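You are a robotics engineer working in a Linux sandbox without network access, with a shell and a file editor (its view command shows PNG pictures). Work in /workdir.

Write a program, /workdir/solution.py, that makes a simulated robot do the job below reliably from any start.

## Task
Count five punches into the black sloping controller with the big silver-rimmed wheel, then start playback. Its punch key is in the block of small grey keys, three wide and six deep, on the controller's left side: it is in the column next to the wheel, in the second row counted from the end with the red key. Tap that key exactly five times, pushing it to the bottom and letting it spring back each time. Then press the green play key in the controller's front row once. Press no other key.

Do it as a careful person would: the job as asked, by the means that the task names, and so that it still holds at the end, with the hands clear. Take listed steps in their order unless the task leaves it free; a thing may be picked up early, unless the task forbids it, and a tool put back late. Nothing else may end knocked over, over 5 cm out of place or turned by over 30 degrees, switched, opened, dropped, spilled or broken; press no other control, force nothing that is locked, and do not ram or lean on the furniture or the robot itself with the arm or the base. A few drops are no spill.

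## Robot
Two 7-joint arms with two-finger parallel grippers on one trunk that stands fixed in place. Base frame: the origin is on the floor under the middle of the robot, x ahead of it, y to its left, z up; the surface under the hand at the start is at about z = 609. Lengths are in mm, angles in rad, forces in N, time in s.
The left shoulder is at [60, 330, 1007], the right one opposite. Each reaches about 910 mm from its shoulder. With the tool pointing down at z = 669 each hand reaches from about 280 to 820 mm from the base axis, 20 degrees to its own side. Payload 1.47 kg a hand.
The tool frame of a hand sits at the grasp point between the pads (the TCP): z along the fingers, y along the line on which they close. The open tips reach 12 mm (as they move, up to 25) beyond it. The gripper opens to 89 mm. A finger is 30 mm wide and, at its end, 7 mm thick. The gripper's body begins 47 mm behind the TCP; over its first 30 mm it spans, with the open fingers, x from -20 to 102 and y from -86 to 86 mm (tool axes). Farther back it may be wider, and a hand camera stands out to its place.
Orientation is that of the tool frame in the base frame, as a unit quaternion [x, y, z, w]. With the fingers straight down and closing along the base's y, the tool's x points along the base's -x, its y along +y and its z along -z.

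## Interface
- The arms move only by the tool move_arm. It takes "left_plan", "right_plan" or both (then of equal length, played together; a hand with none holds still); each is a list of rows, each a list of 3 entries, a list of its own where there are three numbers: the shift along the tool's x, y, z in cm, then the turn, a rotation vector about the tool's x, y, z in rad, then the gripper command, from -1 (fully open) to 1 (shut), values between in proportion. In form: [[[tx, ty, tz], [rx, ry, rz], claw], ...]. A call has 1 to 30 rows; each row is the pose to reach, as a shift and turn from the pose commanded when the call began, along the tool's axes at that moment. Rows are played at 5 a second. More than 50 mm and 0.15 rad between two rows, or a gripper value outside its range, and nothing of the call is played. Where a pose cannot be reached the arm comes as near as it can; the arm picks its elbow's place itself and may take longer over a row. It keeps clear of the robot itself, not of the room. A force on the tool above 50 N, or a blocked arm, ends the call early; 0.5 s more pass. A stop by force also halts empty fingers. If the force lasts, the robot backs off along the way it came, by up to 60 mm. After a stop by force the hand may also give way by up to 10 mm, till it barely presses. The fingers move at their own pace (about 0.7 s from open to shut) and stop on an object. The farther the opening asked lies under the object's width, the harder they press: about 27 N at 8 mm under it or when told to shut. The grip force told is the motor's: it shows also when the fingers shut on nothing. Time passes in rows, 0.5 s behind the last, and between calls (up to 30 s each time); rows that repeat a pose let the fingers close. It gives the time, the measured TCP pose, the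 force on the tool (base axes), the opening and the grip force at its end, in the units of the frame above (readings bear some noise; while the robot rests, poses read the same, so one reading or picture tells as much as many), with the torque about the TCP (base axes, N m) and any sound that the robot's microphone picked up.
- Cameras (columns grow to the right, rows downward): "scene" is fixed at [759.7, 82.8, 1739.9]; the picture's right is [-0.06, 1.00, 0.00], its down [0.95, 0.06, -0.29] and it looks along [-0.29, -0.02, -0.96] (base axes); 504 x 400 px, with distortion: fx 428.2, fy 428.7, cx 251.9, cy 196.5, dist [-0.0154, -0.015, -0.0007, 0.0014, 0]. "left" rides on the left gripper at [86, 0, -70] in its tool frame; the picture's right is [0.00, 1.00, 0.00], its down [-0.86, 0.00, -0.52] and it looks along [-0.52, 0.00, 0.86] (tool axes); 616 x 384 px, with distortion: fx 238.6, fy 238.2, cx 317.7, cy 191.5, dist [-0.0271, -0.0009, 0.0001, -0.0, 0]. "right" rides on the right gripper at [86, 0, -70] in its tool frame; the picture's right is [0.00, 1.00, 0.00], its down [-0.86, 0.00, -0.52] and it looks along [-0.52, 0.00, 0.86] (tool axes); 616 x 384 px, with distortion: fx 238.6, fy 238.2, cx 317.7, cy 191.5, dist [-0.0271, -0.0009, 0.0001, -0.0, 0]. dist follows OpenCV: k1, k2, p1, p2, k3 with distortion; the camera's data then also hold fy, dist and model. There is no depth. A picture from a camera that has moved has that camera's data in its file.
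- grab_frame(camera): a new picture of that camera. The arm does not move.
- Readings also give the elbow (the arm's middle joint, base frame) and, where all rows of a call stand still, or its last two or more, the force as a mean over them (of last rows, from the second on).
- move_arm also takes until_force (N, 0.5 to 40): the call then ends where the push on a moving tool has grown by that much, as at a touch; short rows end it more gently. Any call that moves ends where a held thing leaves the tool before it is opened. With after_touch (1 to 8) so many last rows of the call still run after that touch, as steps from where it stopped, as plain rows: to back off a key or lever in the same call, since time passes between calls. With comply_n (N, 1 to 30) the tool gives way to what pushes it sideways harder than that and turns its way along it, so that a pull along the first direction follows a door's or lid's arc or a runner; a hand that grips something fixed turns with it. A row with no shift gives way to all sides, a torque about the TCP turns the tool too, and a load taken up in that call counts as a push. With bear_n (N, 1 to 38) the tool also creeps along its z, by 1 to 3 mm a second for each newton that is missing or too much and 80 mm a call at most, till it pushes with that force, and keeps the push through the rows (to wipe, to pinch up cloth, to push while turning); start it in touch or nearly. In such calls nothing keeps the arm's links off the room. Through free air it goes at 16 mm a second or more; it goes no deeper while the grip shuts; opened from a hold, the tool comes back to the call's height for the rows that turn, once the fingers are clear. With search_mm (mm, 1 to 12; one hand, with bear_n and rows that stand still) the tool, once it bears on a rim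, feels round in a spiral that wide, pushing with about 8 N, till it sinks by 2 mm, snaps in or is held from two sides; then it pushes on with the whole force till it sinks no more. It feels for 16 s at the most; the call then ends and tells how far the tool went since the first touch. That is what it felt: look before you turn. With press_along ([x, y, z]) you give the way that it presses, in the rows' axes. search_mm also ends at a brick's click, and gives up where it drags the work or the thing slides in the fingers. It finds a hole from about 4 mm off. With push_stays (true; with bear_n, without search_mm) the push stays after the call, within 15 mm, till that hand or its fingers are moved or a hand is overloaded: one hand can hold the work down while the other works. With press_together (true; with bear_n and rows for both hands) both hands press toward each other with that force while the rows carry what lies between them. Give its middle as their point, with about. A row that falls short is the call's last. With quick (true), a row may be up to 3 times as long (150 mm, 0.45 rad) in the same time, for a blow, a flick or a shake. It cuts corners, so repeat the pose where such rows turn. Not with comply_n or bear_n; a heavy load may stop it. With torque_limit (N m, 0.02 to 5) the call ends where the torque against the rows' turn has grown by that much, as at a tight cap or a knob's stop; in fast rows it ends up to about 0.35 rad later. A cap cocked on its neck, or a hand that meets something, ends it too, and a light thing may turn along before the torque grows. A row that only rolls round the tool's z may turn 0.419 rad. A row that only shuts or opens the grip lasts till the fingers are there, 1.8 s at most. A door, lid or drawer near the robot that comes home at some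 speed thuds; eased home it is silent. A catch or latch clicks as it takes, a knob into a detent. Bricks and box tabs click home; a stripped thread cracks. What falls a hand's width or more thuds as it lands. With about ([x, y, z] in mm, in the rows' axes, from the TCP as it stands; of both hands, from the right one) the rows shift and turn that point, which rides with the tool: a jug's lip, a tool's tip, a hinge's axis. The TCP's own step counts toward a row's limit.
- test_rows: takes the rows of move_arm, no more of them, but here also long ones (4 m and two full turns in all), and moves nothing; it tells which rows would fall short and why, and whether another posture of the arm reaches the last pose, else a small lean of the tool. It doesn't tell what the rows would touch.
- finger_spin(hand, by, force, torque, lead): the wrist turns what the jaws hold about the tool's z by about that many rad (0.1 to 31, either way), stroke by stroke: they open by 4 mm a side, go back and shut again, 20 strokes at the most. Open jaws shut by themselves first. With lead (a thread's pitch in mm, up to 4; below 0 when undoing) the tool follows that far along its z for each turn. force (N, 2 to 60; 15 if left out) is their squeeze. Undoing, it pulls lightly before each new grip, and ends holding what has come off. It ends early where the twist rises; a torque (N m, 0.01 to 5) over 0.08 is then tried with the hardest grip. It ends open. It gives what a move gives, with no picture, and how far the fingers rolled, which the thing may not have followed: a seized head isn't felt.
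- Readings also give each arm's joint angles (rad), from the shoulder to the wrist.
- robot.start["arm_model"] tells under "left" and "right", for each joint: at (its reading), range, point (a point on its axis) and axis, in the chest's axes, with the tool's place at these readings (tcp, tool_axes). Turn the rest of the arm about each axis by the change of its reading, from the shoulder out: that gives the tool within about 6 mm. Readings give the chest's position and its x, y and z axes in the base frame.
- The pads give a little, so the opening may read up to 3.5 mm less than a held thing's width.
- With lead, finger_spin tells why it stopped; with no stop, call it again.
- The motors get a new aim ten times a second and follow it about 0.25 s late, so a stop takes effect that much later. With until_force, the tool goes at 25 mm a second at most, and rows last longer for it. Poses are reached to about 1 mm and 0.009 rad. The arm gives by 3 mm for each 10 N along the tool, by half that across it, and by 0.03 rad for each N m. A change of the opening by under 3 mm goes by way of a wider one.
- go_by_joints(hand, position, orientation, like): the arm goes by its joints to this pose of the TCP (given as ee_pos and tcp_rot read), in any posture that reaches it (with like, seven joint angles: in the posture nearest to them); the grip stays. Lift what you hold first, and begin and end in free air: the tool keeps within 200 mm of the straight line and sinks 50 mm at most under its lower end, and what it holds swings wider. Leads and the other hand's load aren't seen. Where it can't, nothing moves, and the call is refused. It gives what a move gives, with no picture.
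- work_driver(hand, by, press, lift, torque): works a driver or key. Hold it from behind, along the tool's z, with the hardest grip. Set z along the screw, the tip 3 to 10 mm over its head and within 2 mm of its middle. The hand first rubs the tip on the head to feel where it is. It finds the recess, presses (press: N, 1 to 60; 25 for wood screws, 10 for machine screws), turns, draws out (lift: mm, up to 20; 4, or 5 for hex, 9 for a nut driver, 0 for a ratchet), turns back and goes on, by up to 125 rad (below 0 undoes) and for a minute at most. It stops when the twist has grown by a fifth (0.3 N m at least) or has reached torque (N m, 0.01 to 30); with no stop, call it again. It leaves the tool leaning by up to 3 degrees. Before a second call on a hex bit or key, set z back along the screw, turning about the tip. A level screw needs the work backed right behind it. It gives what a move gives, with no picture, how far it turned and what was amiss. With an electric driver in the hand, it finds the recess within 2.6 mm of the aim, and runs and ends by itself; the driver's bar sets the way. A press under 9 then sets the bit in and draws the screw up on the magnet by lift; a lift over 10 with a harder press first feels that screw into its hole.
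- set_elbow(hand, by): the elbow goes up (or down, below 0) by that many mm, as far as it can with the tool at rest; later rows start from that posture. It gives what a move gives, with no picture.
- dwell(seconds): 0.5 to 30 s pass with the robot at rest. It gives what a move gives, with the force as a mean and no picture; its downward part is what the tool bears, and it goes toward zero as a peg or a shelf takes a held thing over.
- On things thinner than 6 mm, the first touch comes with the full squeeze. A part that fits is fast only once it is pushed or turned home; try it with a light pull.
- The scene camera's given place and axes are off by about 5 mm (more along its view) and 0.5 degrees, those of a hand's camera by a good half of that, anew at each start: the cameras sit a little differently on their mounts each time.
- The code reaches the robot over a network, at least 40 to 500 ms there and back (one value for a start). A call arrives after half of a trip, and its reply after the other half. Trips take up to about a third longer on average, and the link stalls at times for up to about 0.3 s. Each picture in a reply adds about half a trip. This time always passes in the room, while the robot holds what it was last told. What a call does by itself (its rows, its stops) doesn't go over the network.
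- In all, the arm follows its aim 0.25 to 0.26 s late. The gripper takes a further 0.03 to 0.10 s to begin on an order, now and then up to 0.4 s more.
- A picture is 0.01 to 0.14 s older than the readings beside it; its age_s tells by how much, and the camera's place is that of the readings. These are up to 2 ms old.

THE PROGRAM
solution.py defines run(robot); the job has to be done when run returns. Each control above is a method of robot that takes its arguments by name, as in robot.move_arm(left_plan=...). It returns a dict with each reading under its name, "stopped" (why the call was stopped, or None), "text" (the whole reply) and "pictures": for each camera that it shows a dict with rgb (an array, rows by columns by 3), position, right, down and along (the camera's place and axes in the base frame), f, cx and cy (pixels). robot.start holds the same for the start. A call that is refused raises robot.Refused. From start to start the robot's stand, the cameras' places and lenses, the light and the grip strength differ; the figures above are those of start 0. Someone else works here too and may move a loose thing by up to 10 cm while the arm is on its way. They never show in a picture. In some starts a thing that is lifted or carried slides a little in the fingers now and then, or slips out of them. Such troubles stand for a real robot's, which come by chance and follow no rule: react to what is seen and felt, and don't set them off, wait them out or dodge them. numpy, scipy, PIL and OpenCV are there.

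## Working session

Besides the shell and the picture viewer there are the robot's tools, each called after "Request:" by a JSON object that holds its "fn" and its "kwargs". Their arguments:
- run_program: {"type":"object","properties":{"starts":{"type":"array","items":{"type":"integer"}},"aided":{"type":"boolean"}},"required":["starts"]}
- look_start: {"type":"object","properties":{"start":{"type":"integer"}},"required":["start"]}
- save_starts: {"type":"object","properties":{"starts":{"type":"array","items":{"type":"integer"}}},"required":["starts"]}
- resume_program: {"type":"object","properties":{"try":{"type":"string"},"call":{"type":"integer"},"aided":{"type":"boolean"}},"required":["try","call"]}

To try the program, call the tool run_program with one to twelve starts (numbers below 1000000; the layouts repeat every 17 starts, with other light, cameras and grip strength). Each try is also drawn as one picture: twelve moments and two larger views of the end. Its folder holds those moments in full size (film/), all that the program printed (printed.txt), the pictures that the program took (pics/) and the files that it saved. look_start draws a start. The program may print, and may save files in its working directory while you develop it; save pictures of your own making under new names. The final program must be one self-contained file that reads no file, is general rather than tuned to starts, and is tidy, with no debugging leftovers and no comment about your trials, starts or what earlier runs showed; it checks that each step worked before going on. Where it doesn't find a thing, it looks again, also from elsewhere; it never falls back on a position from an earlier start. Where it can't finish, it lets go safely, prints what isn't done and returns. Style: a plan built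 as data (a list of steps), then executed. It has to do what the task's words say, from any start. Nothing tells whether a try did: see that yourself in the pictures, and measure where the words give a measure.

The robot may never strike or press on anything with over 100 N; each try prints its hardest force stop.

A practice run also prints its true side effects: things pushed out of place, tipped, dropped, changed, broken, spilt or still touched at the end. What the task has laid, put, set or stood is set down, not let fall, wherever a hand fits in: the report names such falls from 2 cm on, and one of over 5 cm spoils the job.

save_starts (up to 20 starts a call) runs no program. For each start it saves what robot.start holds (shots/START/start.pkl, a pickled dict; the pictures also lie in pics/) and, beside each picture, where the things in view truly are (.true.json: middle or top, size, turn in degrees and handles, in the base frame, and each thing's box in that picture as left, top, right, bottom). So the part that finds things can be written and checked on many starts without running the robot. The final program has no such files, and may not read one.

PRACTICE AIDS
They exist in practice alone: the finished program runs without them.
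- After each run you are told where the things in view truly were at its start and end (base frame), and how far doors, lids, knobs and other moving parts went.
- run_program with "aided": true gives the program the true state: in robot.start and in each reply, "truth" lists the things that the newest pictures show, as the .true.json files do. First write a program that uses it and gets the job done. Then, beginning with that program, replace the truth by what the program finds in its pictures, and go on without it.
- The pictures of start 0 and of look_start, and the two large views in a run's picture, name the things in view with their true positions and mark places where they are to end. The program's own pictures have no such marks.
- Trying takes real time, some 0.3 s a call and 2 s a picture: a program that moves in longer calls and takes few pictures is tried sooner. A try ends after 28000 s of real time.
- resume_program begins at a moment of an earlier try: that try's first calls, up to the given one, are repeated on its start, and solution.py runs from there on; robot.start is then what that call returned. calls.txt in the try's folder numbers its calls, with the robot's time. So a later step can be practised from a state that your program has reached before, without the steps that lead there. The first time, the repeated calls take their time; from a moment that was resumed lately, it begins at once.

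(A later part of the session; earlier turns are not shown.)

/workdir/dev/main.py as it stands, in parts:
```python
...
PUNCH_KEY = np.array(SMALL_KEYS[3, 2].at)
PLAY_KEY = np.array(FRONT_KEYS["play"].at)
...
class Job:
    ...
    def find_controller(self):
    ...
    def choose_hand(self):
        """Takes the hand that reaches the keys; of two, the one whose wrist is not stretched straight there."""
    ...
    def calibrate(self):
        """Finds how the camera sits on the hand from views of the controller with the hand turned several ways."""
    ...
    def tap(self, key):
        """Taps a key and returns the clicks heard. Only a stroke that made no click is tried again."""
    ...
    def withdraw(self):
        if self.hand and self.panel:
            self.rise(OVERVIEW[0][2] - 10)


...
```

```bash
cd /workdir; cat dev/main.py; echo ------; cat dev/logwrap.py
```

```text
"""Counts five punches into the sloping desk controller, then starts its playback.

The controller is recognised by its wheel and the keys round it, and the hand's camera is calibrated
against it. One hand, shut and leaning, taps with a corner of its fingertips. Every tap is lined up
in a new picture, felt at the key's bottom and confirmed by the key's click.
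"""
from collections import namedtuple

import cv2
import numpy as np
from scipy.optimize import least_squares
from scipy.spatial.transform import Rotation

Pose = namedtuple("Pose", "origin axes")
Mark = namedtuple("Mark", "kind at size weight")
Sighting = namedtuple("Sighting", "view found pixels panel")
Step = namedtuple("Step", "what action arguments")

# The controller's face in mm, along the panel's axes: u to the right, v up the slope, n out of the face.
# Small keys go by (column from the left, row from the red key's end); the origin is on top of key (3, 2).
SLOPE = np.radians(20.0)
WHEEL = Mark("wheel", (51.3, 10.8, 9.0), (56.0, 56.0), 2.0)
WHEEL_RIM = 3.6
SMALL_KEYS = {(column, row): Mark("small", (16.0 * (column - 3), 16.0 * (row - 2), 0.0), (8.5, 6.5), 0.5)
              for column in range(1, 4) for row in range(1, 7)}
FRONT_KEYS = {name: Mark("front", (-26.8 + 25.5 * i, -42.8, 0.0), (19.0, 9.0), weight)
              for i, (name, weight) in enumerate(
                  [("record", 1.0), ("stop", 0.4), ("play", 1.0), ("rewind", 0.4), ("forward", 0.4)])}
PALE_KEYS = [Mark("pale", (21.0 + 15.0 * i, v, 0.0), (12.0, 7.5), 1.0) for i in range(5) for v in (53.0, 66.0)]
MARKS = [WHEEL, *SMALL_KEYS.values(), *FRONT_KEYS.values(), *PALE_KEYS]
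MARK_AT = np.array([mark.at for mark in MARKS])
MARK_WEIGHT = np.array([mark.weight for mark in MARKS])
PLAY_LAMP = (24.2, -31.5, -2.5)

PUNCH_KEY = np.array(SMALL_KEYS[3, 2].at)
PLAY_KEY = np.array(FRONT_KEYS["play"].at)
KEY_TRAVEL = 1.5
PUNCHES = 5

# The hand.
SHUT, OPEN = 1.0, -1.0
TIP = np.array([-14.5, -6.0, 24.1])  # a corner of the shut fingertips, in the tool frame
LEAN, ROLL = 35.0, -35.0  # degrees from the panel's normal and round the fingers, so that this corner alone touches
EASY_REACH = 870.0  # from the shoulder to a key
NO_MOUNT = np.zeros(6)
MOUNT_SPREAD = np.array([3.0, 3.0, 5.0, 0.008, 0.008, 0.008])
# Half width of the shut fingers in their camera's picture against the distance below its centre, in focal lengths.
FINGER_OUTLINE = ((0.08, 0.19, 0.21, 0.40, 0.44, 0.80), (0.09, 0.09, 0.18, 0.20, 0.28, 0.55))

# Places of the tip on the panel's axes, with the hand's lean and roll in degrees.
OVERVIEW = ((15.0, -70.0, 130.0), 30.0, 0.0)
CALIBRATION_VIEWS = [((15.0, -65.0, 50.0), 25.0, 40.0), ((15.0, -65.0, 50.0), 25.0, -40.0),
                     ((15.0, -70.0, 60.0), 5.0, 0.0), ((15.0, -65.0, 45.0), 38.0, 0.0)]
# Places of the tip in the base frame (y toward the hand's own side) from which to look over the desk.
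LOOKOUTS = [(560.0, 80.0, 1100.0), (540.0, 280.0, 1100.0), (540.0, -80.0, 1100.0)]
ASIDE = 320.0

# Tapping, in mm and N. Heights are those of the tip over a key.
TRAVEL_HEIGHT = 35.0
HOVER_HEIGHT = 12.0
READY_HEIGHT = 4.0
AIM_TOLERANCE = np.array([1.5, 1.3, 0.6])
OVERTRAVEL = 3.4  # aimed this far past the key's bottom, the arm gives and presses with about 4 N
FIRM_GIVE = 2.0  # the arm gives this much only when the key is at its bottom
LIFT, LIFT_SLANT = 20.0, 0.35
BUMP_FORCE = 8.0


class Failure(Exception):
    """A step cannot be done."""


# ---------------------------------------------------------------------------------------------- geometry

def turn(rotvec):
    return Rotation.from_rotvec(rotvec).as_matrix()


def to_base(pose, points):
    return pose.origin + np.asarray(points, float) @ pose.axes.T


def to_local(pose, points):
    return (points - pose.origin) @ pose.axes


def nudged(pose, change):
    """The pose shifted by change[:3] and turned by change[3:], along its own axes."""
    return Pose(to_base(pose, change[:3]), pose.axes @ turn(change[3:]))


def between(pose, goal):
    """The change by which a pose has to be nudged to become the goal."""
    return np.r_[to_local(pose, goal.origin), Rotation.from_matrix(pose.axes.T @ goal.axes).as_rotvec()]


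def resting_axes(heading):
    """The panel's axes when the controller stands level and its slope rises toward this heading."""
    return turn([0, 0, heading - np.pi / 2]) @ turn([SLOPE, 0, 0])


def stance(panel, tip, lean=LEAN, roll=ROLL):
    """The tool's pose with its tip at this place on the panel's axes, pointing up the slope, camera on top."""
    upright = np.array([[0.0, 1.0, 0.0], [1.0, 0.0, 0.0], [0.0, 0.0, -1.0]])
    axes = panel.axes @ turn([np.radians(lean), 0, 0]) @ upright @ turn([0, 0, np.radians(roll)])
    return Pose(to_base(panel, tip) - axes @ TIP, axes)


# ------------------------------------------------------------------------------------------------ seeing

class View:
    """One picture and its camera. A `mount` is a correction to the camera's stated pose."""

    def __init__(self, picture, fingers_shut=False):
        self.rgb = np.asarray(picture["rgb"], np.float32)
        self.light = np.sqrt(self.rgb.max(axis=2))
        self.stated = Pose(np.array(picture["position"], float),
                           np.column_stack([picture["right"], picture["down"], picture["along"]]))
        self.focal = np.array([picture["f"], picture.get("fy", picture["f"])])
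        self.centre = np.array([picture["cx"], picture["cy"]])
        self.dist = np.array(picture.get("dist", np.zeros(5)), float)
        self.fingers_shut = fingers_shut

    def project(self, points, mount):
        local = to_local(nudged(self.stated, mount), points)
        depth = np.maximum(local[..., 2], 1.0)
        x, y = np.clip(local[..., 0] / depth, -2, 2), np.clip(local[..., 1] / depth, -2, 2)
        k1, k2, p1, p2, k3 = self.dist
        r2 = x * x + y * y
        radial = 1 + r2 * (k1 + r2 * (k2 + r2 * k3))
        bent = np.stack([x * radial + 2 * p1 * x * y + p2 * (r2 + 2 * x * x),
                         y * radial + 2 * p2 * x * y + p1 * (r2 + 2 * y * y)], axis=-1)
        return bent * self.focal + self.centre

    def point_at(self, pixel, depth, mount):
        matrix = np.array([[self.focal[0], 0, self.centre[0]], [0, self.focal[1], self.centre[1]], [0, 0, 1]])
        x, y = cv2.undistortPoints(np.array([[pixel]], float), matrix, self.dist).ravel()
        return to_base(nudged(self.stated, mount), depth * np.array([x, y, 1.0]))

    def shows(self, pixels):
        """Which of these pixels lie in the picture and clear of the shut fingers."""
        height, width = self.light.shape
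        inside = ((pixels >= 1) & (pixels <= [width - 2, height - 2])).all(axis=-1)
        if not self.fingers_shut:
            return inside
        x, y = np.moveaxis((pixels - self.centre) / self.focal, -1, 0)
        return inside & (np.abs(x) > np.interp(y, *FINGER_OUTLINE, left=-1))


def sample(image, pixels):
    pixels = pixels.astype(np.float32)
    return cv2.remap(image, pixels[..., 0], pixels[..., 1], cv2.INTER_LINEAR, borderMode=cv2.BORDER_REPLICATE)


def grid(half_u, half_v, step):
    """Points `step` apart that fill a rectangle about the origin of the panel's plane."""
    columns, rows = round(half_u / step), round(half_v / step)
    u, v = np.meshgrid(np.arange(-columns, columns + 1) * step, np.arange(-rows, rows + 1) * step)
    return np.stack([u, v, np.zeros_like(u)], axis=-1)


def drawing(mark, step, blur):
    """A mark drawn bright on dark, `step` mm to a pixel."""
    half = np.array(mark.size) / 2
    points = grid(*(half + (6.0 if mark is WHEEL else 2.0)), step)[..., :2]
    if mark is WHEEL:
        inside = WHEEL_RIM / 2 - np.abs(np.linalg.norm(points, axis=-1) - half[0] + WHEEL_RIM / 2)
    else:
        inside = (half - np.abs(points)).min(axis=-1)
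    return np.tanh(inside / blur).astype(np.float32)


def peak(three):
    """Offset of the top of a parabola through three evenly spaced values."""
    return 0.5 * (three[0] - three[2]) / min(three[0] - 2 * three[1] + three[2], -1e-9)


def in_sight(view, panel, mount):
    """Indices of the marks that the picture should show."""
    corners = np.array([[-0.5, -0.5, 0], [-0.5, 0.5, 0], [0.5, -0.5, 0], [0.5, 0.5, 0]])
    outlines = np.array([mark.at + corners * (*mark.size, 0) * (0.6 if mark is WHEEL else 1) for mark in MARKS])
    return np.flatnonzero(view.shows(view.project(to_base(panel, outlines), mount)).all(axis=1))


def measure_marks(view, panel, mount, reach):
    """The marks that are found within `reach` mm of where the panel's pose puts them."""
    mm_per_pixel = np.linalg.norm(panel.origin - view.stated.origin) / view.focal[0]
    step = max(0.35, mm_per_pixel / 3)
    span = int(np.ceil(reach / step))
    found, pixels = [], []
    for index in in_sight(view, panel, mount):
        template = drawing(MARKS[index], step, 1.2 * mm_per_pixel)
        points = MARK_AT[index] + grid(*(np.array(template.shape[::-1]) // 2 + span) * step, step)
        patch = sample(view.light, view.project(to_base(panel, points), mount))
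        score = cv2.matchTemplate(patch, template, cv2.TM_CCOEFF_NORMED)
        row, column = np.unravel_index(score.argmax(), score.shape)
        if score[row, column] > 0.4 and 0 < row < 2 * span and 0 < column < 2 * span:
            shift = np.array([column - span + peak(score[row, column - 1:column + 2]),
                              row - span + peak(score[row - 1:row + 2, column]), 0])
            found.append(index)
            pixels.append(view.project(to_base(panel, MARK_AT[index] + step * shift), mount))
    return Sighting(view, np.array(found, int), np.reshape(pixels, (-1, 2)), panel)


def misfit(sighting, panel, mount):
    return sighting.view.project(to_base(panel, MARK_AT[sighting.found]), mount) - sighting.pixels


def fit(sightings, panel, mount, free_mount=False):
    """The panel's pose, and if it is free the camera's mount, that explain the sightings best."""
    def unpack(x):
        return nudged(panel, x[:6]), x[6:] if free_mount else mount

    def residuals(x):
        pose, correction = unpack(x)
        seen = [(misfit(s, pose, correction) * MARK_WEIGHT[s.found, None]).ravel() for s in sightings]
        standing_level = 10 * (pose.axes[2] - resting_axes(0)[2])
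        return np.concatenate([*seen, standing_level, 0.3 * correction / MOUNT_SPREAD])

    first = np.r_[np.zeros(6), mount] if free_mount else np.zeros(6)
    return unpack(least_squares(residuals, first, loss="soft_l1", f_scale=0.4, x_scale="jac", max_nfev=60).x)


def track(view, panel, mount):
    """Refines a close guess of the panel's pose in one picture; None if the picture does not bear it out."""
    for reach in (5.5, 3.5, 2.5):
        sighting = measure_marks(view, panel, mount, reach)
        if len(sighting.found) < 12:
            return None
        panel, _ = fit([sighting], panel, mount)
    agree = np.linalg.norm(misfit(sighting, panel, mount), axis=1) < 1.5
    found = sighting.found[agree]
    expected, wheel = in_sight(view, panel, mount), MARKS.index(WHEEL)
    if len(found) < max(14, 0.65 * len(expected)) or (wheel in expected and wheel not in found):
        return None
    return Sighting(view, found, sighting.pixels[agree], panel)


def wheel_candidates(view):
    """Depth and pixel of the few rings that look most like the wheel's rim."""
    step = 2.8
    template = drawing(WHEEL, step, step)
    rings = []
    for zoom in np.geomspace(0.14, 1.6, 52):
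        image = cv2.resize(view.light, None, fx=zoom, fy=zoom,
                           interpolation=cv2.INTER_AREA if zoom < 1 else cv2.INTER_LINEAR)
        score = cv2.matchTemplate(image, template, cv2.TM_CCOEFF_NORMED)
        tops = (score > 0.35) & (score == cv2.dilate(score, np.ones((9, 9), np.uint8)))
        for row, column in zip(*np.nonzero(tops)):
            pixel = (np.array([column, row]) + len(template) / 2) / zoom - 0.5
            rings.append((score[row, column], zoom * step * view.focal[0], pixel))
    kept = []
    for _, depth, pixel in sorted(rings, key=lambda ring: -ring[0]):
        if len(kept) < 5 and all(np.linalg.norm(pixel - other) > 6 for _, other in kept):
            kept.append((depth, pixel))
    return kept


def search(view, mount):
    """Finds the controller anywhere in a picture: a ring first, then the heading at which the keys fit round it."""
    cross = np.array([[0, 0, 0], [1, 0, 0], [-1, 0, 0], [0, 1, 0], [0, -1, 0]])
    probes = np.array([mark.at + cross * (mark.size[0] / 2 + 2, mark.size[1] / 2 + 2, 0)
                       for mark in MARKS if mark is not WHEEL]) - WHEEL.at
    headings = np.array([resting_axes(heading) for heading in np.radians(np.arange(0, 360, 2))])
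    turned = np.einsum("hij,mpj->hmpi", headings, probes)
    for depth, pixel in wheel_candidates(view):
        guesses = []
        for scale in np.arange(0.88, 1.13, 0.02):
            middle = view.point_at(pixel, depth * scale, mount)
            pixels = view.project(middle + turned, mount)
            light = sample(view.light, pixels.reshape(len(headings), -1, 2)).reshape(pixels.shape[:-1])
            contrast = np.clip(light[..., 0] - np.median(light[..., 1:], axis=-1), -1.5, 1.5)
            score = (contrast * view.shows(pixels[:, :, 0])).sum(axis=1)
            axes = headings[score.argmax()]
            guesses.append((score.max(), Pose(middle - axes @ WHEEL.at, axes)))
        for _, guess in sorted(guesses, key=lambda pair: -pair[0])[:2]:
            sighting = track(view, guess, mount)
            if sighting:
                return sighting
    return None


def colour(sighting, at, half_size, mount):
    """Mean RGB of a rectangle on the panel."""
    points = to_base(sighting.panel, at + grid(*half_size, 0.5))
    return sample(sighting.view.rgb, sighting.view.project(points, mount)).mean(axis=(0, 1))


def keys_are_red_and_green(sighting, mount):
    """Whether the record key is red and the play key green, beside the pale keys' neutral grey."""
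    grey = np.mean([colour(sighting, key.at, (4, 2.5), mount) for key in PALE_KEYS], axis=0)
    record, play = (colour(sighting, FRONT_KEYS[name].at, (8, 3.5), mount) / grey for name in ("record", "play"))
    return record.argmax() == 0 and play.argmax() == 1


# ------------------------------------------------------------------------------------------------ moving

class Hand:
    """One arm with its gripper and its camera."""

    def __init__(self, robot, side):
        self.robot = robot
        self.side = side
        self.outward = 1.0 if side == "left" else -1.0
        self.shoulder = np.add(robot.start["chest position"], robot.start["arm_model"][side]["point"][0])
        self.claw = OPEN
        self.mount = NO_MOUNT
        self.reading = robot.start

    @property
    def pose(self):
        return Pose(np.array(self.reading[f"{self.side}_ee_pos"], float),
                    Rotation.from_quat(self.reading[f"{self.side}_tcp_rot"]).as_matrix())

    @property
    def tip(self):
        return to_base(self.pose, TIP)

    @property
    def forearm_roll(self):
        return abs(self.reading[f"{self.side}_joint angles"][4])

    def look(self):
        return View(self.robot.grab_frame(camera=self.side)["pictures"][self.side], self.claw == SHUT)

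    def is_at(self, goal):
        way = between(self.pose, goal)
        return np.linalg.norm(way[:3]) < 4 and np.linalg.norm(way[3:]) < 0.04

    def play(self, ways):
        """Plays one row for each of these changes of the present pose."""
        rows = [[(way[:3] / 10).tolist(), way[3:].tolist(), self.claw] for way in ways]
        self.reading = self.robot.move_arm(**{f"{self.side}_plan": rows})

    def shut(self):
        self.claw = SHUT
        self.play([np.zeros(6)] * 2)
        if self.reading[f"{self.side}_width"] > 3:
            raise Failure("the fingers did not shut")

    def step(self, shift):
        """Shifts the tool in a single row, by a vector in the base frame; returns how many clicks were heard."""
        self.play([np.r_[shift @ self.pose.axes, np.zeros(3)]])
        return (self.reading.get("heard") or "").count("click")

    def move(self, goal):
        """Goes straight to a pose and lets the arm settle there."""
        for _ in range(3):
            way = between(self.pose, goal)
            needed = max(1, int(np.ceil(max(np.linalg.norm(way[:3]) / 30, np.linalg.norm(way[3:]) / 0.11))))
            ways = [way * k / needed for k in range(1, min(needed, 28) + 1)]
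            self.play(ways + ways[-1:] * 2)
            if np.linalg.norm(self.reading[f"{self.side}_wrist_force"]) > BUMP_FORCE:
                raise Failure("the hand met something")
            if self.is_at(goal):
                return
            if self.reading["stopped"]:
                break
        raise Failure(f"the {self.side} hand did not get there ({self.reading['stopped'] or 'out of reach'})")

    def swing(self, goal):
        """Goes to a pose in free air that may need another posture of the arm."""
        if np.linalg.norm(between(self.pose, goal)[3:]) > 1.2:
            self.reading = self.robot.go_by_joints(hand=self.side, position=goal.origin.tolist(),
                                                   orientation=Rotation.from_matrix(goal.axes).as_quat().tolist())
            if self.reading["stopped"]:
                raise Failure(f"the {self.side} arm was stopped ({self.reading['stopped']})")
        self.move(goal)

    def ease_elbow(self):
        """Swivels the elbow till the forearm is hardly rolled: in that posture short steps run straightest."""
        by = 25.0
        for _ in range(5):
            before = self.forearm_roll
            if before < 0.25:
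                return
            self.reading = self.robot.set_elbow(hand=self.side, by=by)
            if self.forearm_roll > before:
                by = -by


# ----------------------------------------------------------------------------------------------- the job

class Job:
    def __init__(self, robot):
        self.robot = robot
        self.hands = [Hand(robot, "left"), Hand(robot, "right")]
        self.hand = None
        self.panel = None
        self.punches = 0

    @property
    def tip(self):
        """The place of the hand's tip on the panel's axes."""
        return to_local(self.panel, self.hand.tip)

    def find_controller(self):
        for camera in ("scene", "left", "right"):
            sighting = search(View(self.robot.start["pictures"][camera]), NO_MOUNT)
            if sighting:
                self.panel = sighting.panel
                return
        self.take_hand(self.hands[0])
        self.look_around()

    def take_hand(self, hand):
        """Makes room for this hand and shuts its fingers."""
        other, = (each for each in self.hands if each is not hand)
        x, _, z = other.pose.origin
        other.move(Pose(np.array([x, other.outward * ASIDE, z]), other.pose.axes))
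        hand.shut()
        self.hand = hand

    def choose_hand(self):
        """Takes the hand that reaches the keys; of two, the one whose wrist is not stretched straight there."""
        def awkwardness(hand):
            arm = self.panel.origin - hand.shoulder
            return max(np.linalg.norm(arm), EASY_REACH), self.panel.axes[:2, 1] @ arm[:2] / np.linalg.norm(arm[:2])

        if not self.hand:
            self.take_hand(min(self.hands, key=awkwardness))

    def look_around(self):
        """Looks for the controller with the scene camera and from several places above the desk."""
        for x, y, z in LOOKOUTS:
            above_desk = Pose(np.array([x, self.hand.outward * y, z]), resting_axes(0))
            self.hand.swing(stance(above_desk, (0, 0, 0), *OVERVIEW[1:]))
            sighting = (search(self.hand.look(), self.hand.mount)
                        or search(View(self.robot.grab_frame(camera="scene")["pictures"]["scene"]), NO_MOUNT))
            if sighting:
                self.panel = sighting.panel
                return
        raise Failure("the controller was not found")

    def glance(self):
        """Takes the panel's pose from a new picture of the hand's camera; None if that does not show it."""
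        view = self.hand.look()
        sighting = track(view, self.panel, self.hand.mount) or search(view, self.hand.mount)
        if sighting:
            self.panel = sighting.panel
        return sighting

    def rise(self, height):
        """Lifts the tip straight off the panel to at least this height."""
        missing = height - self.tip[2]
        if missing > 2:
            self.hand.move(Pose(self.hand.pose.origin + missing * self.panel.axes[:, 2], self.hand.pose.axes))

    def overview(self):
        """Brings the whole controller into the hand camera's view and returns that sighting."""
        for _ in range(4):
            expected = self.panel.origin
            self.rise(TRAVEL_HEIGHT)
            self.hand.swing(stance(self.panel, *OVERVIEW))
            sighting = self.glance()
            if not sighting:
                self.look_around()
            elif np.linalg.norm(self.panel.origin - expected) < 30:
                return sighting
        raise Failure("the controller did not stay in view")

    def calibrate(self):
        """Finds how the camera sits on the hand from views of the controller with the hand turned several ways."""
        for _ in range(3):
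            sightings = [self.overview()]
            if not keys_are_red_and_green(sightings[0], self.hand.mount):
                continue
            for place in CALIBRATION_VIEWS:
                self.hand.move(stance(self.panel, *place))
                sighting = self.glance()
                if not sighting or np.linalg.norm(sighting.panel.origin - sightings[0].panel.origin) > 20:
                    break
                sightings.append(sighting)
            else:
                panel, mount = fit(sightings, self.panel, self.hand.mount, free_mount=True)
                worst = max(np.median(np.linalg.norm(misfit(s, panel, mount), axis=1)) for s in sightings)
                if worst < 1.2 and (np.abs(mount) < 4 * MOUNT_SPREAD).all():
                    self.panel, self.hand.mount = panel, mount
                    return
        raise Failure("the views of the controller do not agree")

    def line_up(self, key):
        """Comes down in stages, each from a new picture, till one shows the tip ready just over the key."""
        for _ in range(25):
            if not self.glance():
                self.overview()
            ready = key + (0, 0, READY_HEIGHT)
            error = self.tip - ready
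            askew = np.linalg.norm(between(self.hand.pose, stance(self.panel, ready))[3:]) > 0.08
            if askew or np.linalg.norm(error[:2]) > 12:
                self.rise(TRAVEL_HEIGHT)
                self.hand.move(stance(self.panel, key + (0, 0, TRAVEL_HEIGHT)))
                self.hand.ease_elbow()
            elif error[2] > 20:
                self.hand.move(stance(self.panel, key + (0, 0, HOVER_HEIGHT)))
            elif (np.abs(error) > AIM_TOLERANCE).any():
                self.hand.move(stance(self.panel, ready))
            else:
                return
        raise Failure("the fingertip could not be lined up with the key")

    def stroke(self, key):
        """Pushes the key to its bottom and lets it go; returns the clicks heard.

        A key chatters under a sliding finger. So the tip goes down in one short step along the key's
        axis and comes off in one quick step, slanted away from the shoulder to undo the arm's sag.
        """
        normal = self.panel.axes[:, 2]
        clicks, aim, push = 0, self.tip[2], self.tip[2] - key[2] + KEY_TRAVEL + OVERTRAVEL
        for _ in range(3):
            clicks += self.hand.step(-push * normal)
            aim -= push
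            give = self.tip[2] - aim
            at_bottom = give >= FIRM_GIVE or bool(self.hand.reading["stopped"])
            if at_bottom:
                break
            push = OVERTRAVEL - max(give, 0)
        away = (self.hand.tip - self.hand.shoulder) @ self.panel.axes[:, :2]
        clicks += self.hand.step(self.panel.axes @ np.r_[LIFT_SLANT * away / np.linalg.norm(away), 1] * LIFT)
        if clicks and not at_bottom:
            raise Failure("the key clicked, but its bottom was not felt")
        if self.tip[2] - key[2] < READY_HEIGHT:
            raise Failure("the finger did not come off the key")
        return clicks

    def tap(self, key):
        """Taps a key and returns the clicks heard. Only a stroke that made no click is tried again."""
        for attempt in range(3):
            if attempt:
                self.calibrate()
            self.line_up(key)
            clicks = self.stroke(key)
            if clicks:
                return clicks
        raise Failure("the key did not click")

    def punch(self, count):
        """Brings the count of punches to this number. The controller counts every click of the key."""
        if self.punches < count:
            clicks = self.tap(PUNCH_KEY)
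            self.punches += clicks
            if clicks > 1:
                print(f"The punch key bounced and clicked {clicks} times in one tap; the count is now {self.punches}.")
        if self.punches > PUNCHES:
            raise Failure(f"{self.punches} punches went in instead of {PUNCHES}")

    def press_play(self):
        clicks = self.tap(PLAY_KEY)
        if clicks > 1:
            print(f"The play key bounced and clicked {clicks} times in one press.")

    def check_playback(self):
        sighting = self.overview()
        lamp = colour(sighting, PLAY_LAMP, (3, 0.5), self.hand.mount)
        key = colour(sighting, PLAY_KEY, (8, 3.5), self.hand.mount)
        if lamp.max() < 1.3 * key.max():
            raise Failure("the play lamp is not lit")

    def withdraw(self):
        if self.hand and self.panel:
            self.rise(OVERVIEW[0][2] - 10)


def build_plan():
    return [
        Step("find the controller", Job.find_controller, ()),
        Step("choose a hand", Job.choose_hand, ()),
        Step("calibrate its camera", Job.calibrate, ()),
        *(Step(f"count punch {count} of {PUNCHES}", Job.punch, (count,)) for count in range(1, PUNCHES + 1)),
        Step("press the play key", Job.press_play, ()),
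        Step("draw back and check that it plays", Job.check_playback, ()),
    ]


def run(robot):
    job = Job(robot)
    plan = build_plan()
    for number, step in enumerate(plan):
        try:
            step.action(job, *step.arguments)
        except (Failure, robot.Refused) as trouble:
            print(f"Stopped: {trouble}. Not done: {'; '.join(rest.what for rest in plan[number:])}.")
            try:
                job.withdraw()
            except (Failure, robot.Refused) as more:
                print(f"The hand could not be drawn back: {more}.")
            return
    print(f"Done: {PUNCHES} punches counted and playback started.")
------


# ---- development logging
np.set_printoptions(precision=1,suppress=True,linewidth=200)
_out=open('log.txt','w')
def _P(*a): print(*a,file=_out,flush=True)
_stroke=Job.stroke; _step=Hand.step; _cal=Job.calibrate; _look=Hand.look; _J=[]; _N=[0]
def _s(job,key):
    _J[:]=[job,key]; _P('stroke pics',_N[0],'from',job.tip-key,'j5',job.hand.reading[job.hand.side+'_joint angles'][4],end=' '); _N[0]=0
    n=_stroke(job,key); _P('=>',n); return n
def _t(h,shift):
    n=_step(h,shift); job,key=_J
    _P('|',job.tip-key,'F',np.array(h.reading[h.side+'_wrist_force'])@job.panel.axes if shift[2]<0 else '',n,'STOP' if h.reading['stopped'] else '',end=' '); return n
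def _c(job):
    _cal(job); _P('cal',job.hand.side,job.panel.origin,job.hand.mount[:3],np.degrees(job.hand.mount[3:]))
def _l(h): _N[0]+=1; return _look(h)
Job.stroke=_s; Hand.step=_t; Job.calibrate=_c; Hand.look=_l
```

```bash
cd /workdir; sed -i 's/def _P(\*a): print(\*a,file=_out,flush=True)/def _P(*a,**kw): print(*a,file=_out,flush=True,**kw)/' dev/logwrap.py; cat dev/main.py dev/logwrap.py > solution.py; python -c "import ast;ast.parse(open('solution.py').read())"; ls runs | tail -5
```

```text
031_start2
031_start3
032_start2
032_start3
032_start7
```

Request:
{"fn": "run_program", "kwargs": {"starts": [2,3,7], "aided": true}}

```text
start 2: the program ran to its end; ended at 78 s after 67 calls; force stops 0; side effects: none; picture: runs/033_start2/film.png
truly, at the start (base frame, mm): punch key middle [763.0, -24.0, 861.0], slid to -0.0 (shut 0.0, open 2.0); play key middle [731.0, -59.0, 847.0], slid to -0.0 (shut 0.0, open 2.0); trackpad middle [635.0, 149.0, 784.0], turned -87.0 degrees; c two piano key middle [488.0, 103.0, 670.0], turned to -0.0 degrees (shut 0.0, open 3.0); c sharp two piano key middle [523.0, 91.0, 678.0], turned to -0.0 degrees (shut 0.0, open 3.0); synth power switch middle [613.0, 160.0, 702.0], turned to 14.0 degrees (shut -14.0, open 14.0); d two piano key middle [487.0, 78.0, 670.0], turned to -0.0 degrees (shut 0.0, open 3.0); d sharp two piano key middle [523.0, 64.0, 678.0], turned to -0.0 degrees (shut 0.0, open 3.0); e two piano key middle [488.0, 52.0, 670.0], turned to -0.0 degrees (shut 0.0, open 3.0); record key middle [717.0, -10.0, 847.0], slid to -0.0 (shut 0.0, open 2.0); f two piano key middle [487.0, 33.0, 670.0], turned to -0.0 degrees (shut 0.0, open 3.0); drop key middle [740.0, 2.0, 856.0], slid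 to -0.0 (shut 0.0, open 2.0); f sharp two piano key middle [523.0, 22.0, 678.0], turned to -0.0 degrees (shut 0.0, open 3.0); pitch wheel middle [616.0, 101.0, 685.0], turned to 0.0 degrees (shut -35.0, open 35.0); trim key middle [755.0, 6.0, 861.0], slid to -0.0 (shut 0.0, open 2.0); g two piano key middle [486.0, 8.0, 670.0], turned to -0.0 degrees (shut 0.0, open 3.0)
truly, at the end (base frame, mm): punch key middle [764.0, -24.0, 861.0], slid to -0.0 (shut 0.0, open 2.0); play key middle [732.0, -59.0, 847.0], slid to -0.0 (shut 0.0, open 2.0); stop key middle [725.0, -34.0, 847.0], slid to -0.0 (shut 0.0, open 2.0); rewind key middle [739.0, -83.0, 847.0], slid to -0.0 (shut 0.0, open 2.0); record key middle [718.0, -10.0, 847.0], slid to -0.0 (shut 0.0, open 2.0); controller shift key middle [750.0, -29.0, 856.0], slid to -0.0 (shut 0.0, open 2.0); forward key middle [746.0, -108.0, 847.0], slid to -0.0 (shut 0.0, open 2.0); replace key middle [745.0, -13.0, 856.0], slid to -0.0 (shut 0.0, open 2.0); drop key middle [741.0, 2.0, 856.0], slid to -0.0 (shut 0.0, open 2.0); nudge key middle [760.0, -9.0, 861.0], slid to -0.0 (shut 0.0, open 2.0); jog wheel middle [787.0, -71.0, 870.0], turned to -0.0 degrees (shut 0.0, open 360.0); trim key middle [755.0, 6.0, 861.0], slid to -0.0 (shut 0.0, open 2.0); touch key middle [779.0, -20.0, 867.0], slid to -0.0 (shut 0.0, open 2.0); write key middle [774.0, -5.0, 867.0], slid to -0.0 (shut 0.0, open 2.0); read key middle [770.0, 11.0, 867.0], slid to -0.0 (shut 0.0, open 2.0); solo key middle [793.0, -16.0, 872.0], slid to -0.0 (shut 0.0, open 2.0)
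truly, parts that move: punch key slides from 0 (shut) to 2 (open) mm: -0 at the start, -0 to 1.5 on the way, -0 at the end; play key slides from 0 (shut) to 2 (open) mm: -0 at the start, -0 to 1.5 on the way, -0 at the end; c two piano key turns from 0 (shut) to 3 (open) degrees: -0 at the start, -0 to -0 on the way, -0 at the end; c sharp two piano key turns from 0 (shut) to 3 (open) degrees: -0 at the start, -0 to -0 on the way, -0 at the end; synth power switch turns from -14 (shut) to 14 (open) degrees: 14 at the start, 14 to 14 on the way, 14 at the end; d two piano key turns from 0 (shut) to 3 (open) degrees: -0 at the start, -0 to -0 on the way, -0 at the end; d sharp two piano key turns from 0 (shut) to 3 (open) degrees: -0 at the start, -0 to -0 on the way, -0 at the end; e two piano key turns from 0 (shut) to 3 (open) degrees: -0 at the start, -0 to -0 on the way, -0 at the end
Done: 5 punches counted and playback started.

start 3: the program ran to its end; ended at 70 s after 59 calls; force stops 0; side effects: none; picture: runs/033_start3/film.png
truly, at the start (base frame, mm): play key middle [781.0, -9.0, 847.0], slid to -0.0 (shut 0.0, open 2.0)
truly, at the end (base frame, mm): punch key middle [814.0, 26.0, 861.0], slid to -0.0 (shut 0.0, open 2.0); play key middle [782.0, -9.0, 847.0], slid to -0.0 (shut 0.0, open 2.0); stop key middle [775.0, 16.0, 847.0], slid to -0.0 (shut 0.0, open 2.0); rewind key middle [789.0, -33.0, 847.0], slid to -0.0 (shut 0.0, open 2.0); record key middle [768.0, 40.0, 847.0], slid to -0.0 (shut 0.0, open 2.0); controller shift key middle [800.0, 22.0, 856.0], slid to -0.0 (shut 0.0, open 2.0); forward key middle [796.0, -58.0, 847.0], slid to -0.0 (shut 0.0, open 2.0); replace key middle [795.0, 37.0, 856.0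], slid to -0.0 (shut 0.0, open 2.0); drop key middle [791.0, 52.0, 856.0], slid to -0.0 (shut 0.0, open 2.0); jog wheel middle [837.0, -21.0, 870.0], turned to -0.0 degrees (shut 0.0, open 360.0); nudge key middle [810.0, 41.0, 861.0], slid to -0.0 (shut 0.0, open 2.0); trim key middle [805.0, 56.0, 861.0], slid to -0.0 (shut 0.0, open 2.0); touch key middle [829.0, 30.0, 867.0], slid to -0.0 (shut 0.0, open 2.0); write key middle [824.0, 45.0, 867.0], slid to -0.0 (shut 0.0, open 2.0); read key middle [820.0, 61.0, 867.0], slid to -0.0 (shut 0.0, open 2.0); solo key middle [843.0, 34.0, 872.0], slid to -0.0 (shut 0.0, open 2.0)
truly, parts that move: play key slides from 0 (shut) to 2 (open) mm: -0 at the start, -0 to 1.5 on the way, -0 at the end; rewind key slides from 0 (shut) to 2 (open) mm: -0 at the start, -0 to -0 on the way, -0 at the end; stop key slides from 0 (shut) to 2 (open) mm: -0 at the start, -0 to -0 on the way, -0 at the end; forward key slides from 0 (shut) to 2 (open) mm: -0 at the start, -0 to -0 on the way, -0 at the end; record key slides from 0 (shut) to 2 (open) mm: -0 at the start, -0 to -0 on the way, -0 at the end; jog wheel turns from 0 (shut) to 360 (open) degrees: -0 at the start, -0 to -0 on the way, -0 at the end; track fader slides from 0 (shut) to 96 (open) mm: 76.8 at the start, 76.8 to 76.8 on the way, 76.8 at the end; backtick key slides from 0 (shut) to 2 (open) mm: -0 at the start, -0 to -0 on the way, -0 at the end
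Done: 5 punches counted and playback started.

start 7: the program ran to its end; ended at 96 s after 65 calls; force stops 0; side effects: none; picture: runs/033_start7/film.png
truly, at the start (base frame, mm): punch key middle [764.0, 25.0, 861.0], slid to -0.0 (shut 0.0, open 2.0); play key middle [731.0, -9.0, 847.0], slid to -0.0 (shut 0.0, open 2.0); meta key middle [621.0, -133.0, 789.0], slid to -0.0 (shut 0.0, open 2.0); ctrl key middle [621.0, -107.0, 789.0], slid to -0.0 (shut 0.0, open 2.0); alt key middle [621.0, -159.0, 789.0], slid to -0.0 (shut 0.0, open 2.0); shift key middle [641.0, -115.0, 791.0], slid to -0.0 (shut 0.0, open 2.0); letter z key middle [641.0, -146.0, 791.0], slid to -0.0 (shut 0.0, open 2.0); space key middle [620.0, -230.0, 789.0], slid to -0.0 (shut 0.0, open 2.0); letter x key middle [640.0, -165.0, 791.0], slid to -0.0 (shut 0.0, open 2.0); letter c key middle [640.0, -184.0, 791.0], slid to -0.0 (shut 0.0, open 2.0); trackpad middle [635.0, 199.0, 784.0], turned -87.0 degrees; letter v key middle [640.0, -203.0, 791.0], slid to -0.0 (shut 0.0, open 2.0)
truly, at the end (base frame, mm): punch key middle [764.0, 26.0, 861.0], slid to -0.0 (shut 0.0, open 2.0); play key middle [732.0, -9.0, 847.0], slid to -0.0 (shut 0.0, open 2.0); stop key middle [725.0, 16.0, 847.0], slid to -0.0 (shut 0.0, open 2.0); rewind key middle [739.0, -33.0, 847.0], slid to -0.0 (shut 0.0, open 2.0); record key middle [718.0, 40.0, 847.0], slid to -0.0 (shut 0.0, open 2.0); controller shift key middle [750.0, 21.0, 856.0], slid to -0.0 (shut 0.0, open 2.0); forward key middle [746.0, -58.0, 847.0], slid to -0.0 (shut 0.0, open 2.0); replace key middle [745.0, 37.0, 856.0], slid to -0.0 (shut 0.0, open 2.0); drop key middle [741.0, 52.0, 856.0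], slid to -0.0 (shut 0.0, open 2.0); jog wheel middle [787.0, -21.0, 870.0], turned to -0.0 degrees (shut 0.0, open 360.0); nudge key middle [760.0, 41.0, 861.0], slid to -0.0 (shut 0.0, open 2.0); trim key middle [755.0, 56.0, 861.0], slid to -0.0 (shut 0.0, open 2.0); touch key middle [779.0, 30.0, 867.0], slid to -0.0 (shut 0.0, open 2.0); write key middle [774.0, 45.0, 867.0], slid to -0.0 (shut 0.0, open 2.0); read key middle [770.0, 60.0, 867.0], slid to -0.0 (shut 0.0, open 2.0); solo key middle [793.0, 34.0, 872.0], slid to -0.0 (shut 0.0, open 2.0)
truly, parts that move: punch key slides from 0 (shut) to 2 (open) mm: -0 at the start, -0 to 1.5 on the way, -0 at the end; play key slides from 0 (shut) to 2 (open) mm: -0 at the start, -0 to 1.5 on the way, -0 at the end; meta key slides from 0 (shut) to 2 (open) mm: -0 at the start, -0 to -0 on the way, -0 at the end; ctrl key slides from 0 (shut) to 2 (open) mm: -0 at the start, -0 to -0 on the way, -0 at the end; alt key slides from 0 (shut) to 2 (open) mm: -0 at the start, -0 to -0 on the way, -0 at the end; shift key slides from 0 (shut) to 2 (open) mm: -0 at the start, -0 to -0 on the way, -0 at the end; letter z key slides from 0 (shut) to 2 (open) mm: -0 at the start, -0 to -0 on the way, -0 at the end; space key slides from 0 (shut) to 2 (open) mm: -0 at the start, -0 to -0 on the way, -0 at the end
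Done: 5 punches counted and playback started.
```

```bash
cd /workdir; for s in 2 3 7; do echo == $s; cat runs/033_start$s/log.txt; done; cat runs/033_start2/calls.txt | cut -c1-200 | head -80
```

```text
== 2
cal left [762.1 -24.3 862.5] [-2.6  0.5  1. ] [0.3 0.2 0.4]
stroke pics 9 from [-0.3  0.3  3.9] j5 0.042 | [ 1.   1.3 -2.1] F [-0.5 -1.8  4.3] 1  | [ 4.5  5.7 12.4] F  0  => 1
stroke pics 3 from [-0.3  0.3  4.5] j5 0.042 | [-0.9  1.8 -1.9] F [-2.1 -1.2  4.2] 1  | [ 5.1  5.7 15.9] F  0  => 1
stroke pics 4 from [ 0.7 -0.5  4.2] j5 0.04 | [ 0.9 -1.2 -1.6] F [-0.7  0.5  4.8] 1  | [ 4.8  4.8 15.6] F  0  => 1
stroke pics 2 from [-0.3  0.4  4.6] j5 0.04 | [ 0.5 -0.  -1.9] F [-1.1 -0.3  6.7] 1  | [ 6.   3.  14.6] F  0  => 1
stroke pics 2 from [0.3 0.2 3.5] j5 0.042 | [ 1.6  1.  -2.1] F [-0.8 -1.9  4.5] 1  | [ 5.2  6.9 14.1] F  0  => 1
stroke pics 5 from [0.8 0.3 4.3] j5 0.035 | [ 0.9 -0.1 -1.2] F [-0.9 -2.1  3.5] 1  | [ 5.3  3.2 16.6] F  0  => 1
== 3
cal left [812.9  25.7 862.3] [ 0.6 -0.2 -2. ] [-0.2  0.1  0. ]
stroke pics 9 from [-0.6 -0.3  4.4] j5 0.183 | [-0.1  0.2 -1.7] F [-0.8  0.9  4.6] 1  | [ 3.9  4.9 15.1] F  0  => 1
stroke pics 2 from [-0.  -0.1  3.4] j5 0.18 | [ 1.1  0.  -2. ] F [-0.9 -1.2  3.3] 1  | [ 4.6  5.6 15.6] F  0  => 1
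stroke pics 2 from [0.7 0.9 4.6] j5 0.178 | [ 1.   0.3 -1.9] F [-1.7 -1.5  4.4] 1  | [ 5.4  5.1 14.2] F  0  => 1
stroke pics 2 from [-0.5 -0.2  4.3] j5 0.178 | [ 0.5  0.  -1.8] F [-0.9 -0.5  5. ] 1  | [ 3.7  5.8 14.4] F  0  => 1
stroke pics 3 from [-0.1 -0.3  3.6] j5 0.176 | [ 0.5 -0.8 -2. ] F [-0.3 -1.7  3.5] 1  | [ 4.3  5.4 14.5] F  0  => 1
stroke pics 4 from [-0.7  0.6  4.4] j5 0.169 | [-0.5  1.2 -1.4] F [-1.4  0.1  3.5] 1  | [ 3.7  6.1 15. ] F  0  => 1
== 7
cal left [762.9  26.2 862.5] [-0.7 -1.3  1.2] [-0.3 -0.1  0.1]
stroke pics 10 from [-0.4  0.6  4.2] j5 -0.019 | [ 0.   2.  -2.1] F [-2.2 -2.3  5.5] 1  | [ 5.1  5.6 14.3] F  0  => 1
stroke pics 3 from [-0.  -0.2  3.7] j5 -0.017 | [-0.9  1.2 -1.6] F [-0.5 -1.4  4.1] 1  | [ 1.6  4.7 15.1] F  0  => 1
stroke pics 3 from [ 0.2 -0.1  4. ] j5 -0.012 | [ 0.2  1.  -2. ] F [-0.9 -1.4  4. ] 1  | [ 4.3  5.  14.6] F  0  => 1
stroke pics 3 from [-0.2  0.4  3.6] j5 -0.012 | [ 0.2  1.7 -2.1] F [-0.6 -0.3  3.6] 1  | [ 3.7  6.1 13.4] F  0  => 1
stroke pics 2 from [0.3 0.3 4.3] j5 -0.007 | [ 0.8  1.6 -2. ] F [-1.4 -1.1  4.7] 1  | [ 4.6  4.7 15.3] F  0  => 1
stroke pics 5 from [0.1 0.4 4. ] j5 0.002 | [ 0.9  0.7 -1.4] F [-1.5 -2.5  5.5] 1  | [ 5.   5.5 16.3] F  0  => 1
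1 3.5 s move_arm
2 5.1 s move_arm
3 9.6 s go_by_joints
4 10.8 s move_arm
5 10.8 s grab_frame
6 14.2 s move_arm
7 14.3 s grab_frame
8 18.8 s move_arm
9 18.9 s grab_frame
10 22.4 s move_arm
11 22.4 s grab_frame
12 25.5 s move_arm
13 25.6 s grab_frame
14 26.9 s grab_frame
15 30.0 s move_arm
16 31.1 s set_elbow
17 32.1 s set_elbow
18 33.2 s set_elbow
19 33.3 s grab_frame
20 35.2 s move_arm
21 35.3 s grab_frame
22 37.0 s move_arm
23 37.1 s grab_frame
24 38.4 s move_arm
25 39.2 s move_arm
26 39.3 s grab_frame
27 41.0 s move_arm
28 41.2 s grab_frame
29 43.0 s move_arm
30 43.1 s grab_frame
31 44.4 s move_arm
32 45.4 s move_arm
33 45.4 s grab_frame
34 47.2 s move_arm
35 47.3 s grab_frame
36 49.1 s move_arm
37 49.2 s grab_frame
38 50.9 s move_arm
39 51.0 s grab_frame
40 52.3 s move_arm
41 53.0 s move_arm
42 53.1 s grab_frame
43 54.9 s move_arm
44 55.0 s grab_frame
45 56.3 s move_arm
46 57.3 s move_arm
47 57.3 s grab_frame
48 58.9 s move_arm
49 59.0 s grab_frame
50 60.3 s move_arm
51 61.2 s move_arm
52 61.2 s grab_frame
53 63.1 s move_arm
54 64.4 s move_arm
55 65.6 s move_arm
56 65.7 s grab_frame
57 67.7 s move_arm
58 67.7 s grab_frame
59 69.7 s move_arm
60 69.8 s grab_frame
61 71.8 s move_arm
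62 71.9 s grab_frame
63 73.6 s move_arm
64 74.5 s move_arm
65 75.7 s move_arm
66 77.8 s move_arm
67 77.9 s grab_frame
```

View /workdir/runs/033_start2/film.png

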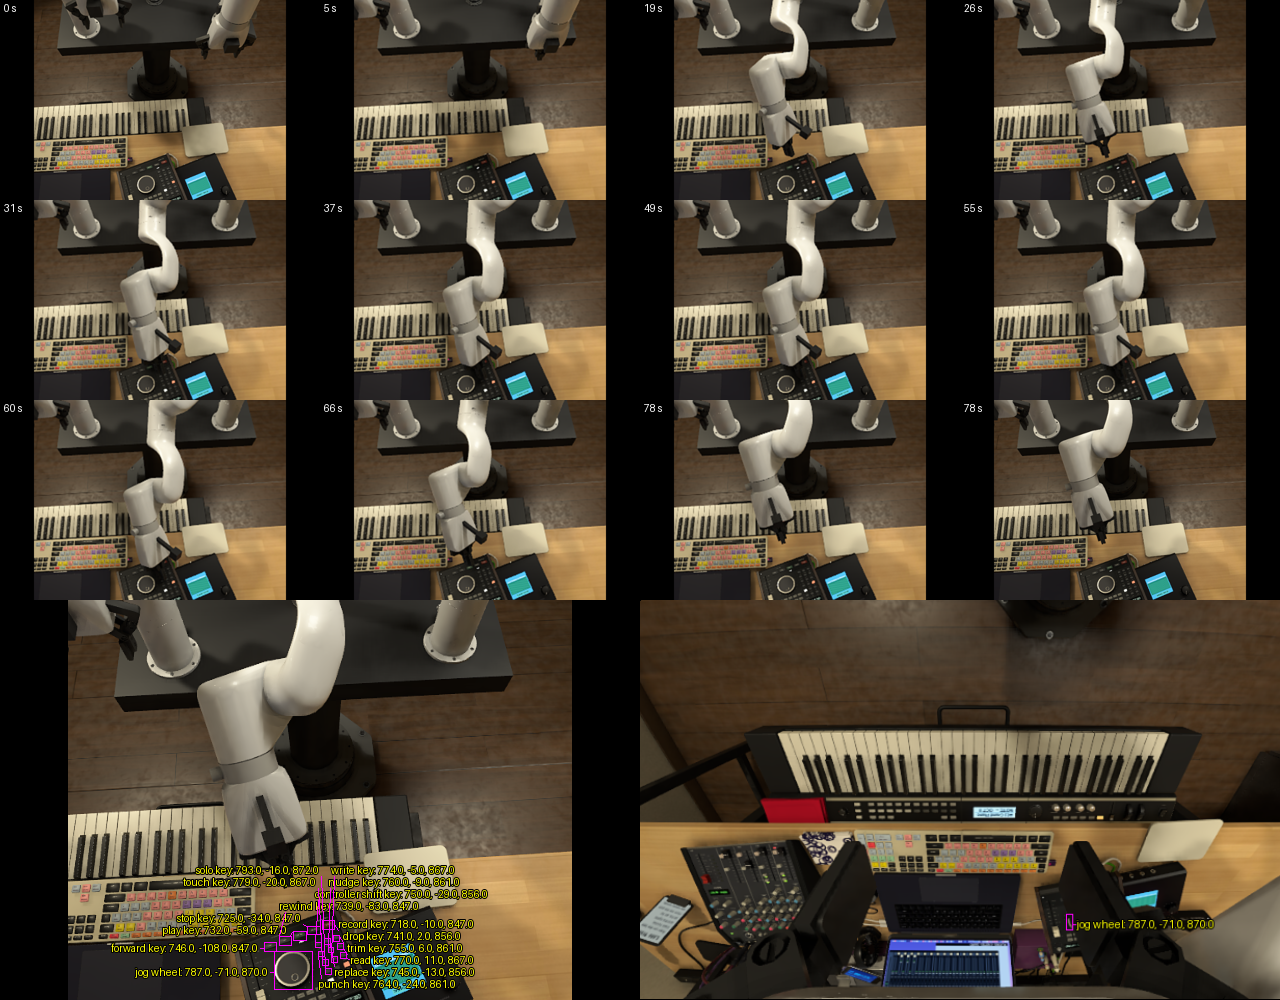

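```bash
cd /workdir; cat > dev/exp22.py <<'EOF'

# ---- practice loop: the real tap, many times
def run(robot):
    job=Job(robot); job.find_controller(); job.choose_hand(); job.calibrate()
    res=[]
    for i in range(60):
        try: res.append(job.tap(PUNCH_KEY))
        except Failure as e: res.append(str(e))
    pl=[]
    for i in range(15):
        try: pl.append(job.tap(PLAY_KEY))
        except Failure as e: pl.append(str(e))
    job.withdraw()
    print('punch',[(i,r) for i,r in enumerate(res) if r!=1],'play',[(i,r) for i,r in enumerate(pl) if r!=1])
EOF
cat dev/main.py dev/logwrap.py dev/exp22.py > solution.py
```

```text
(no output)
```

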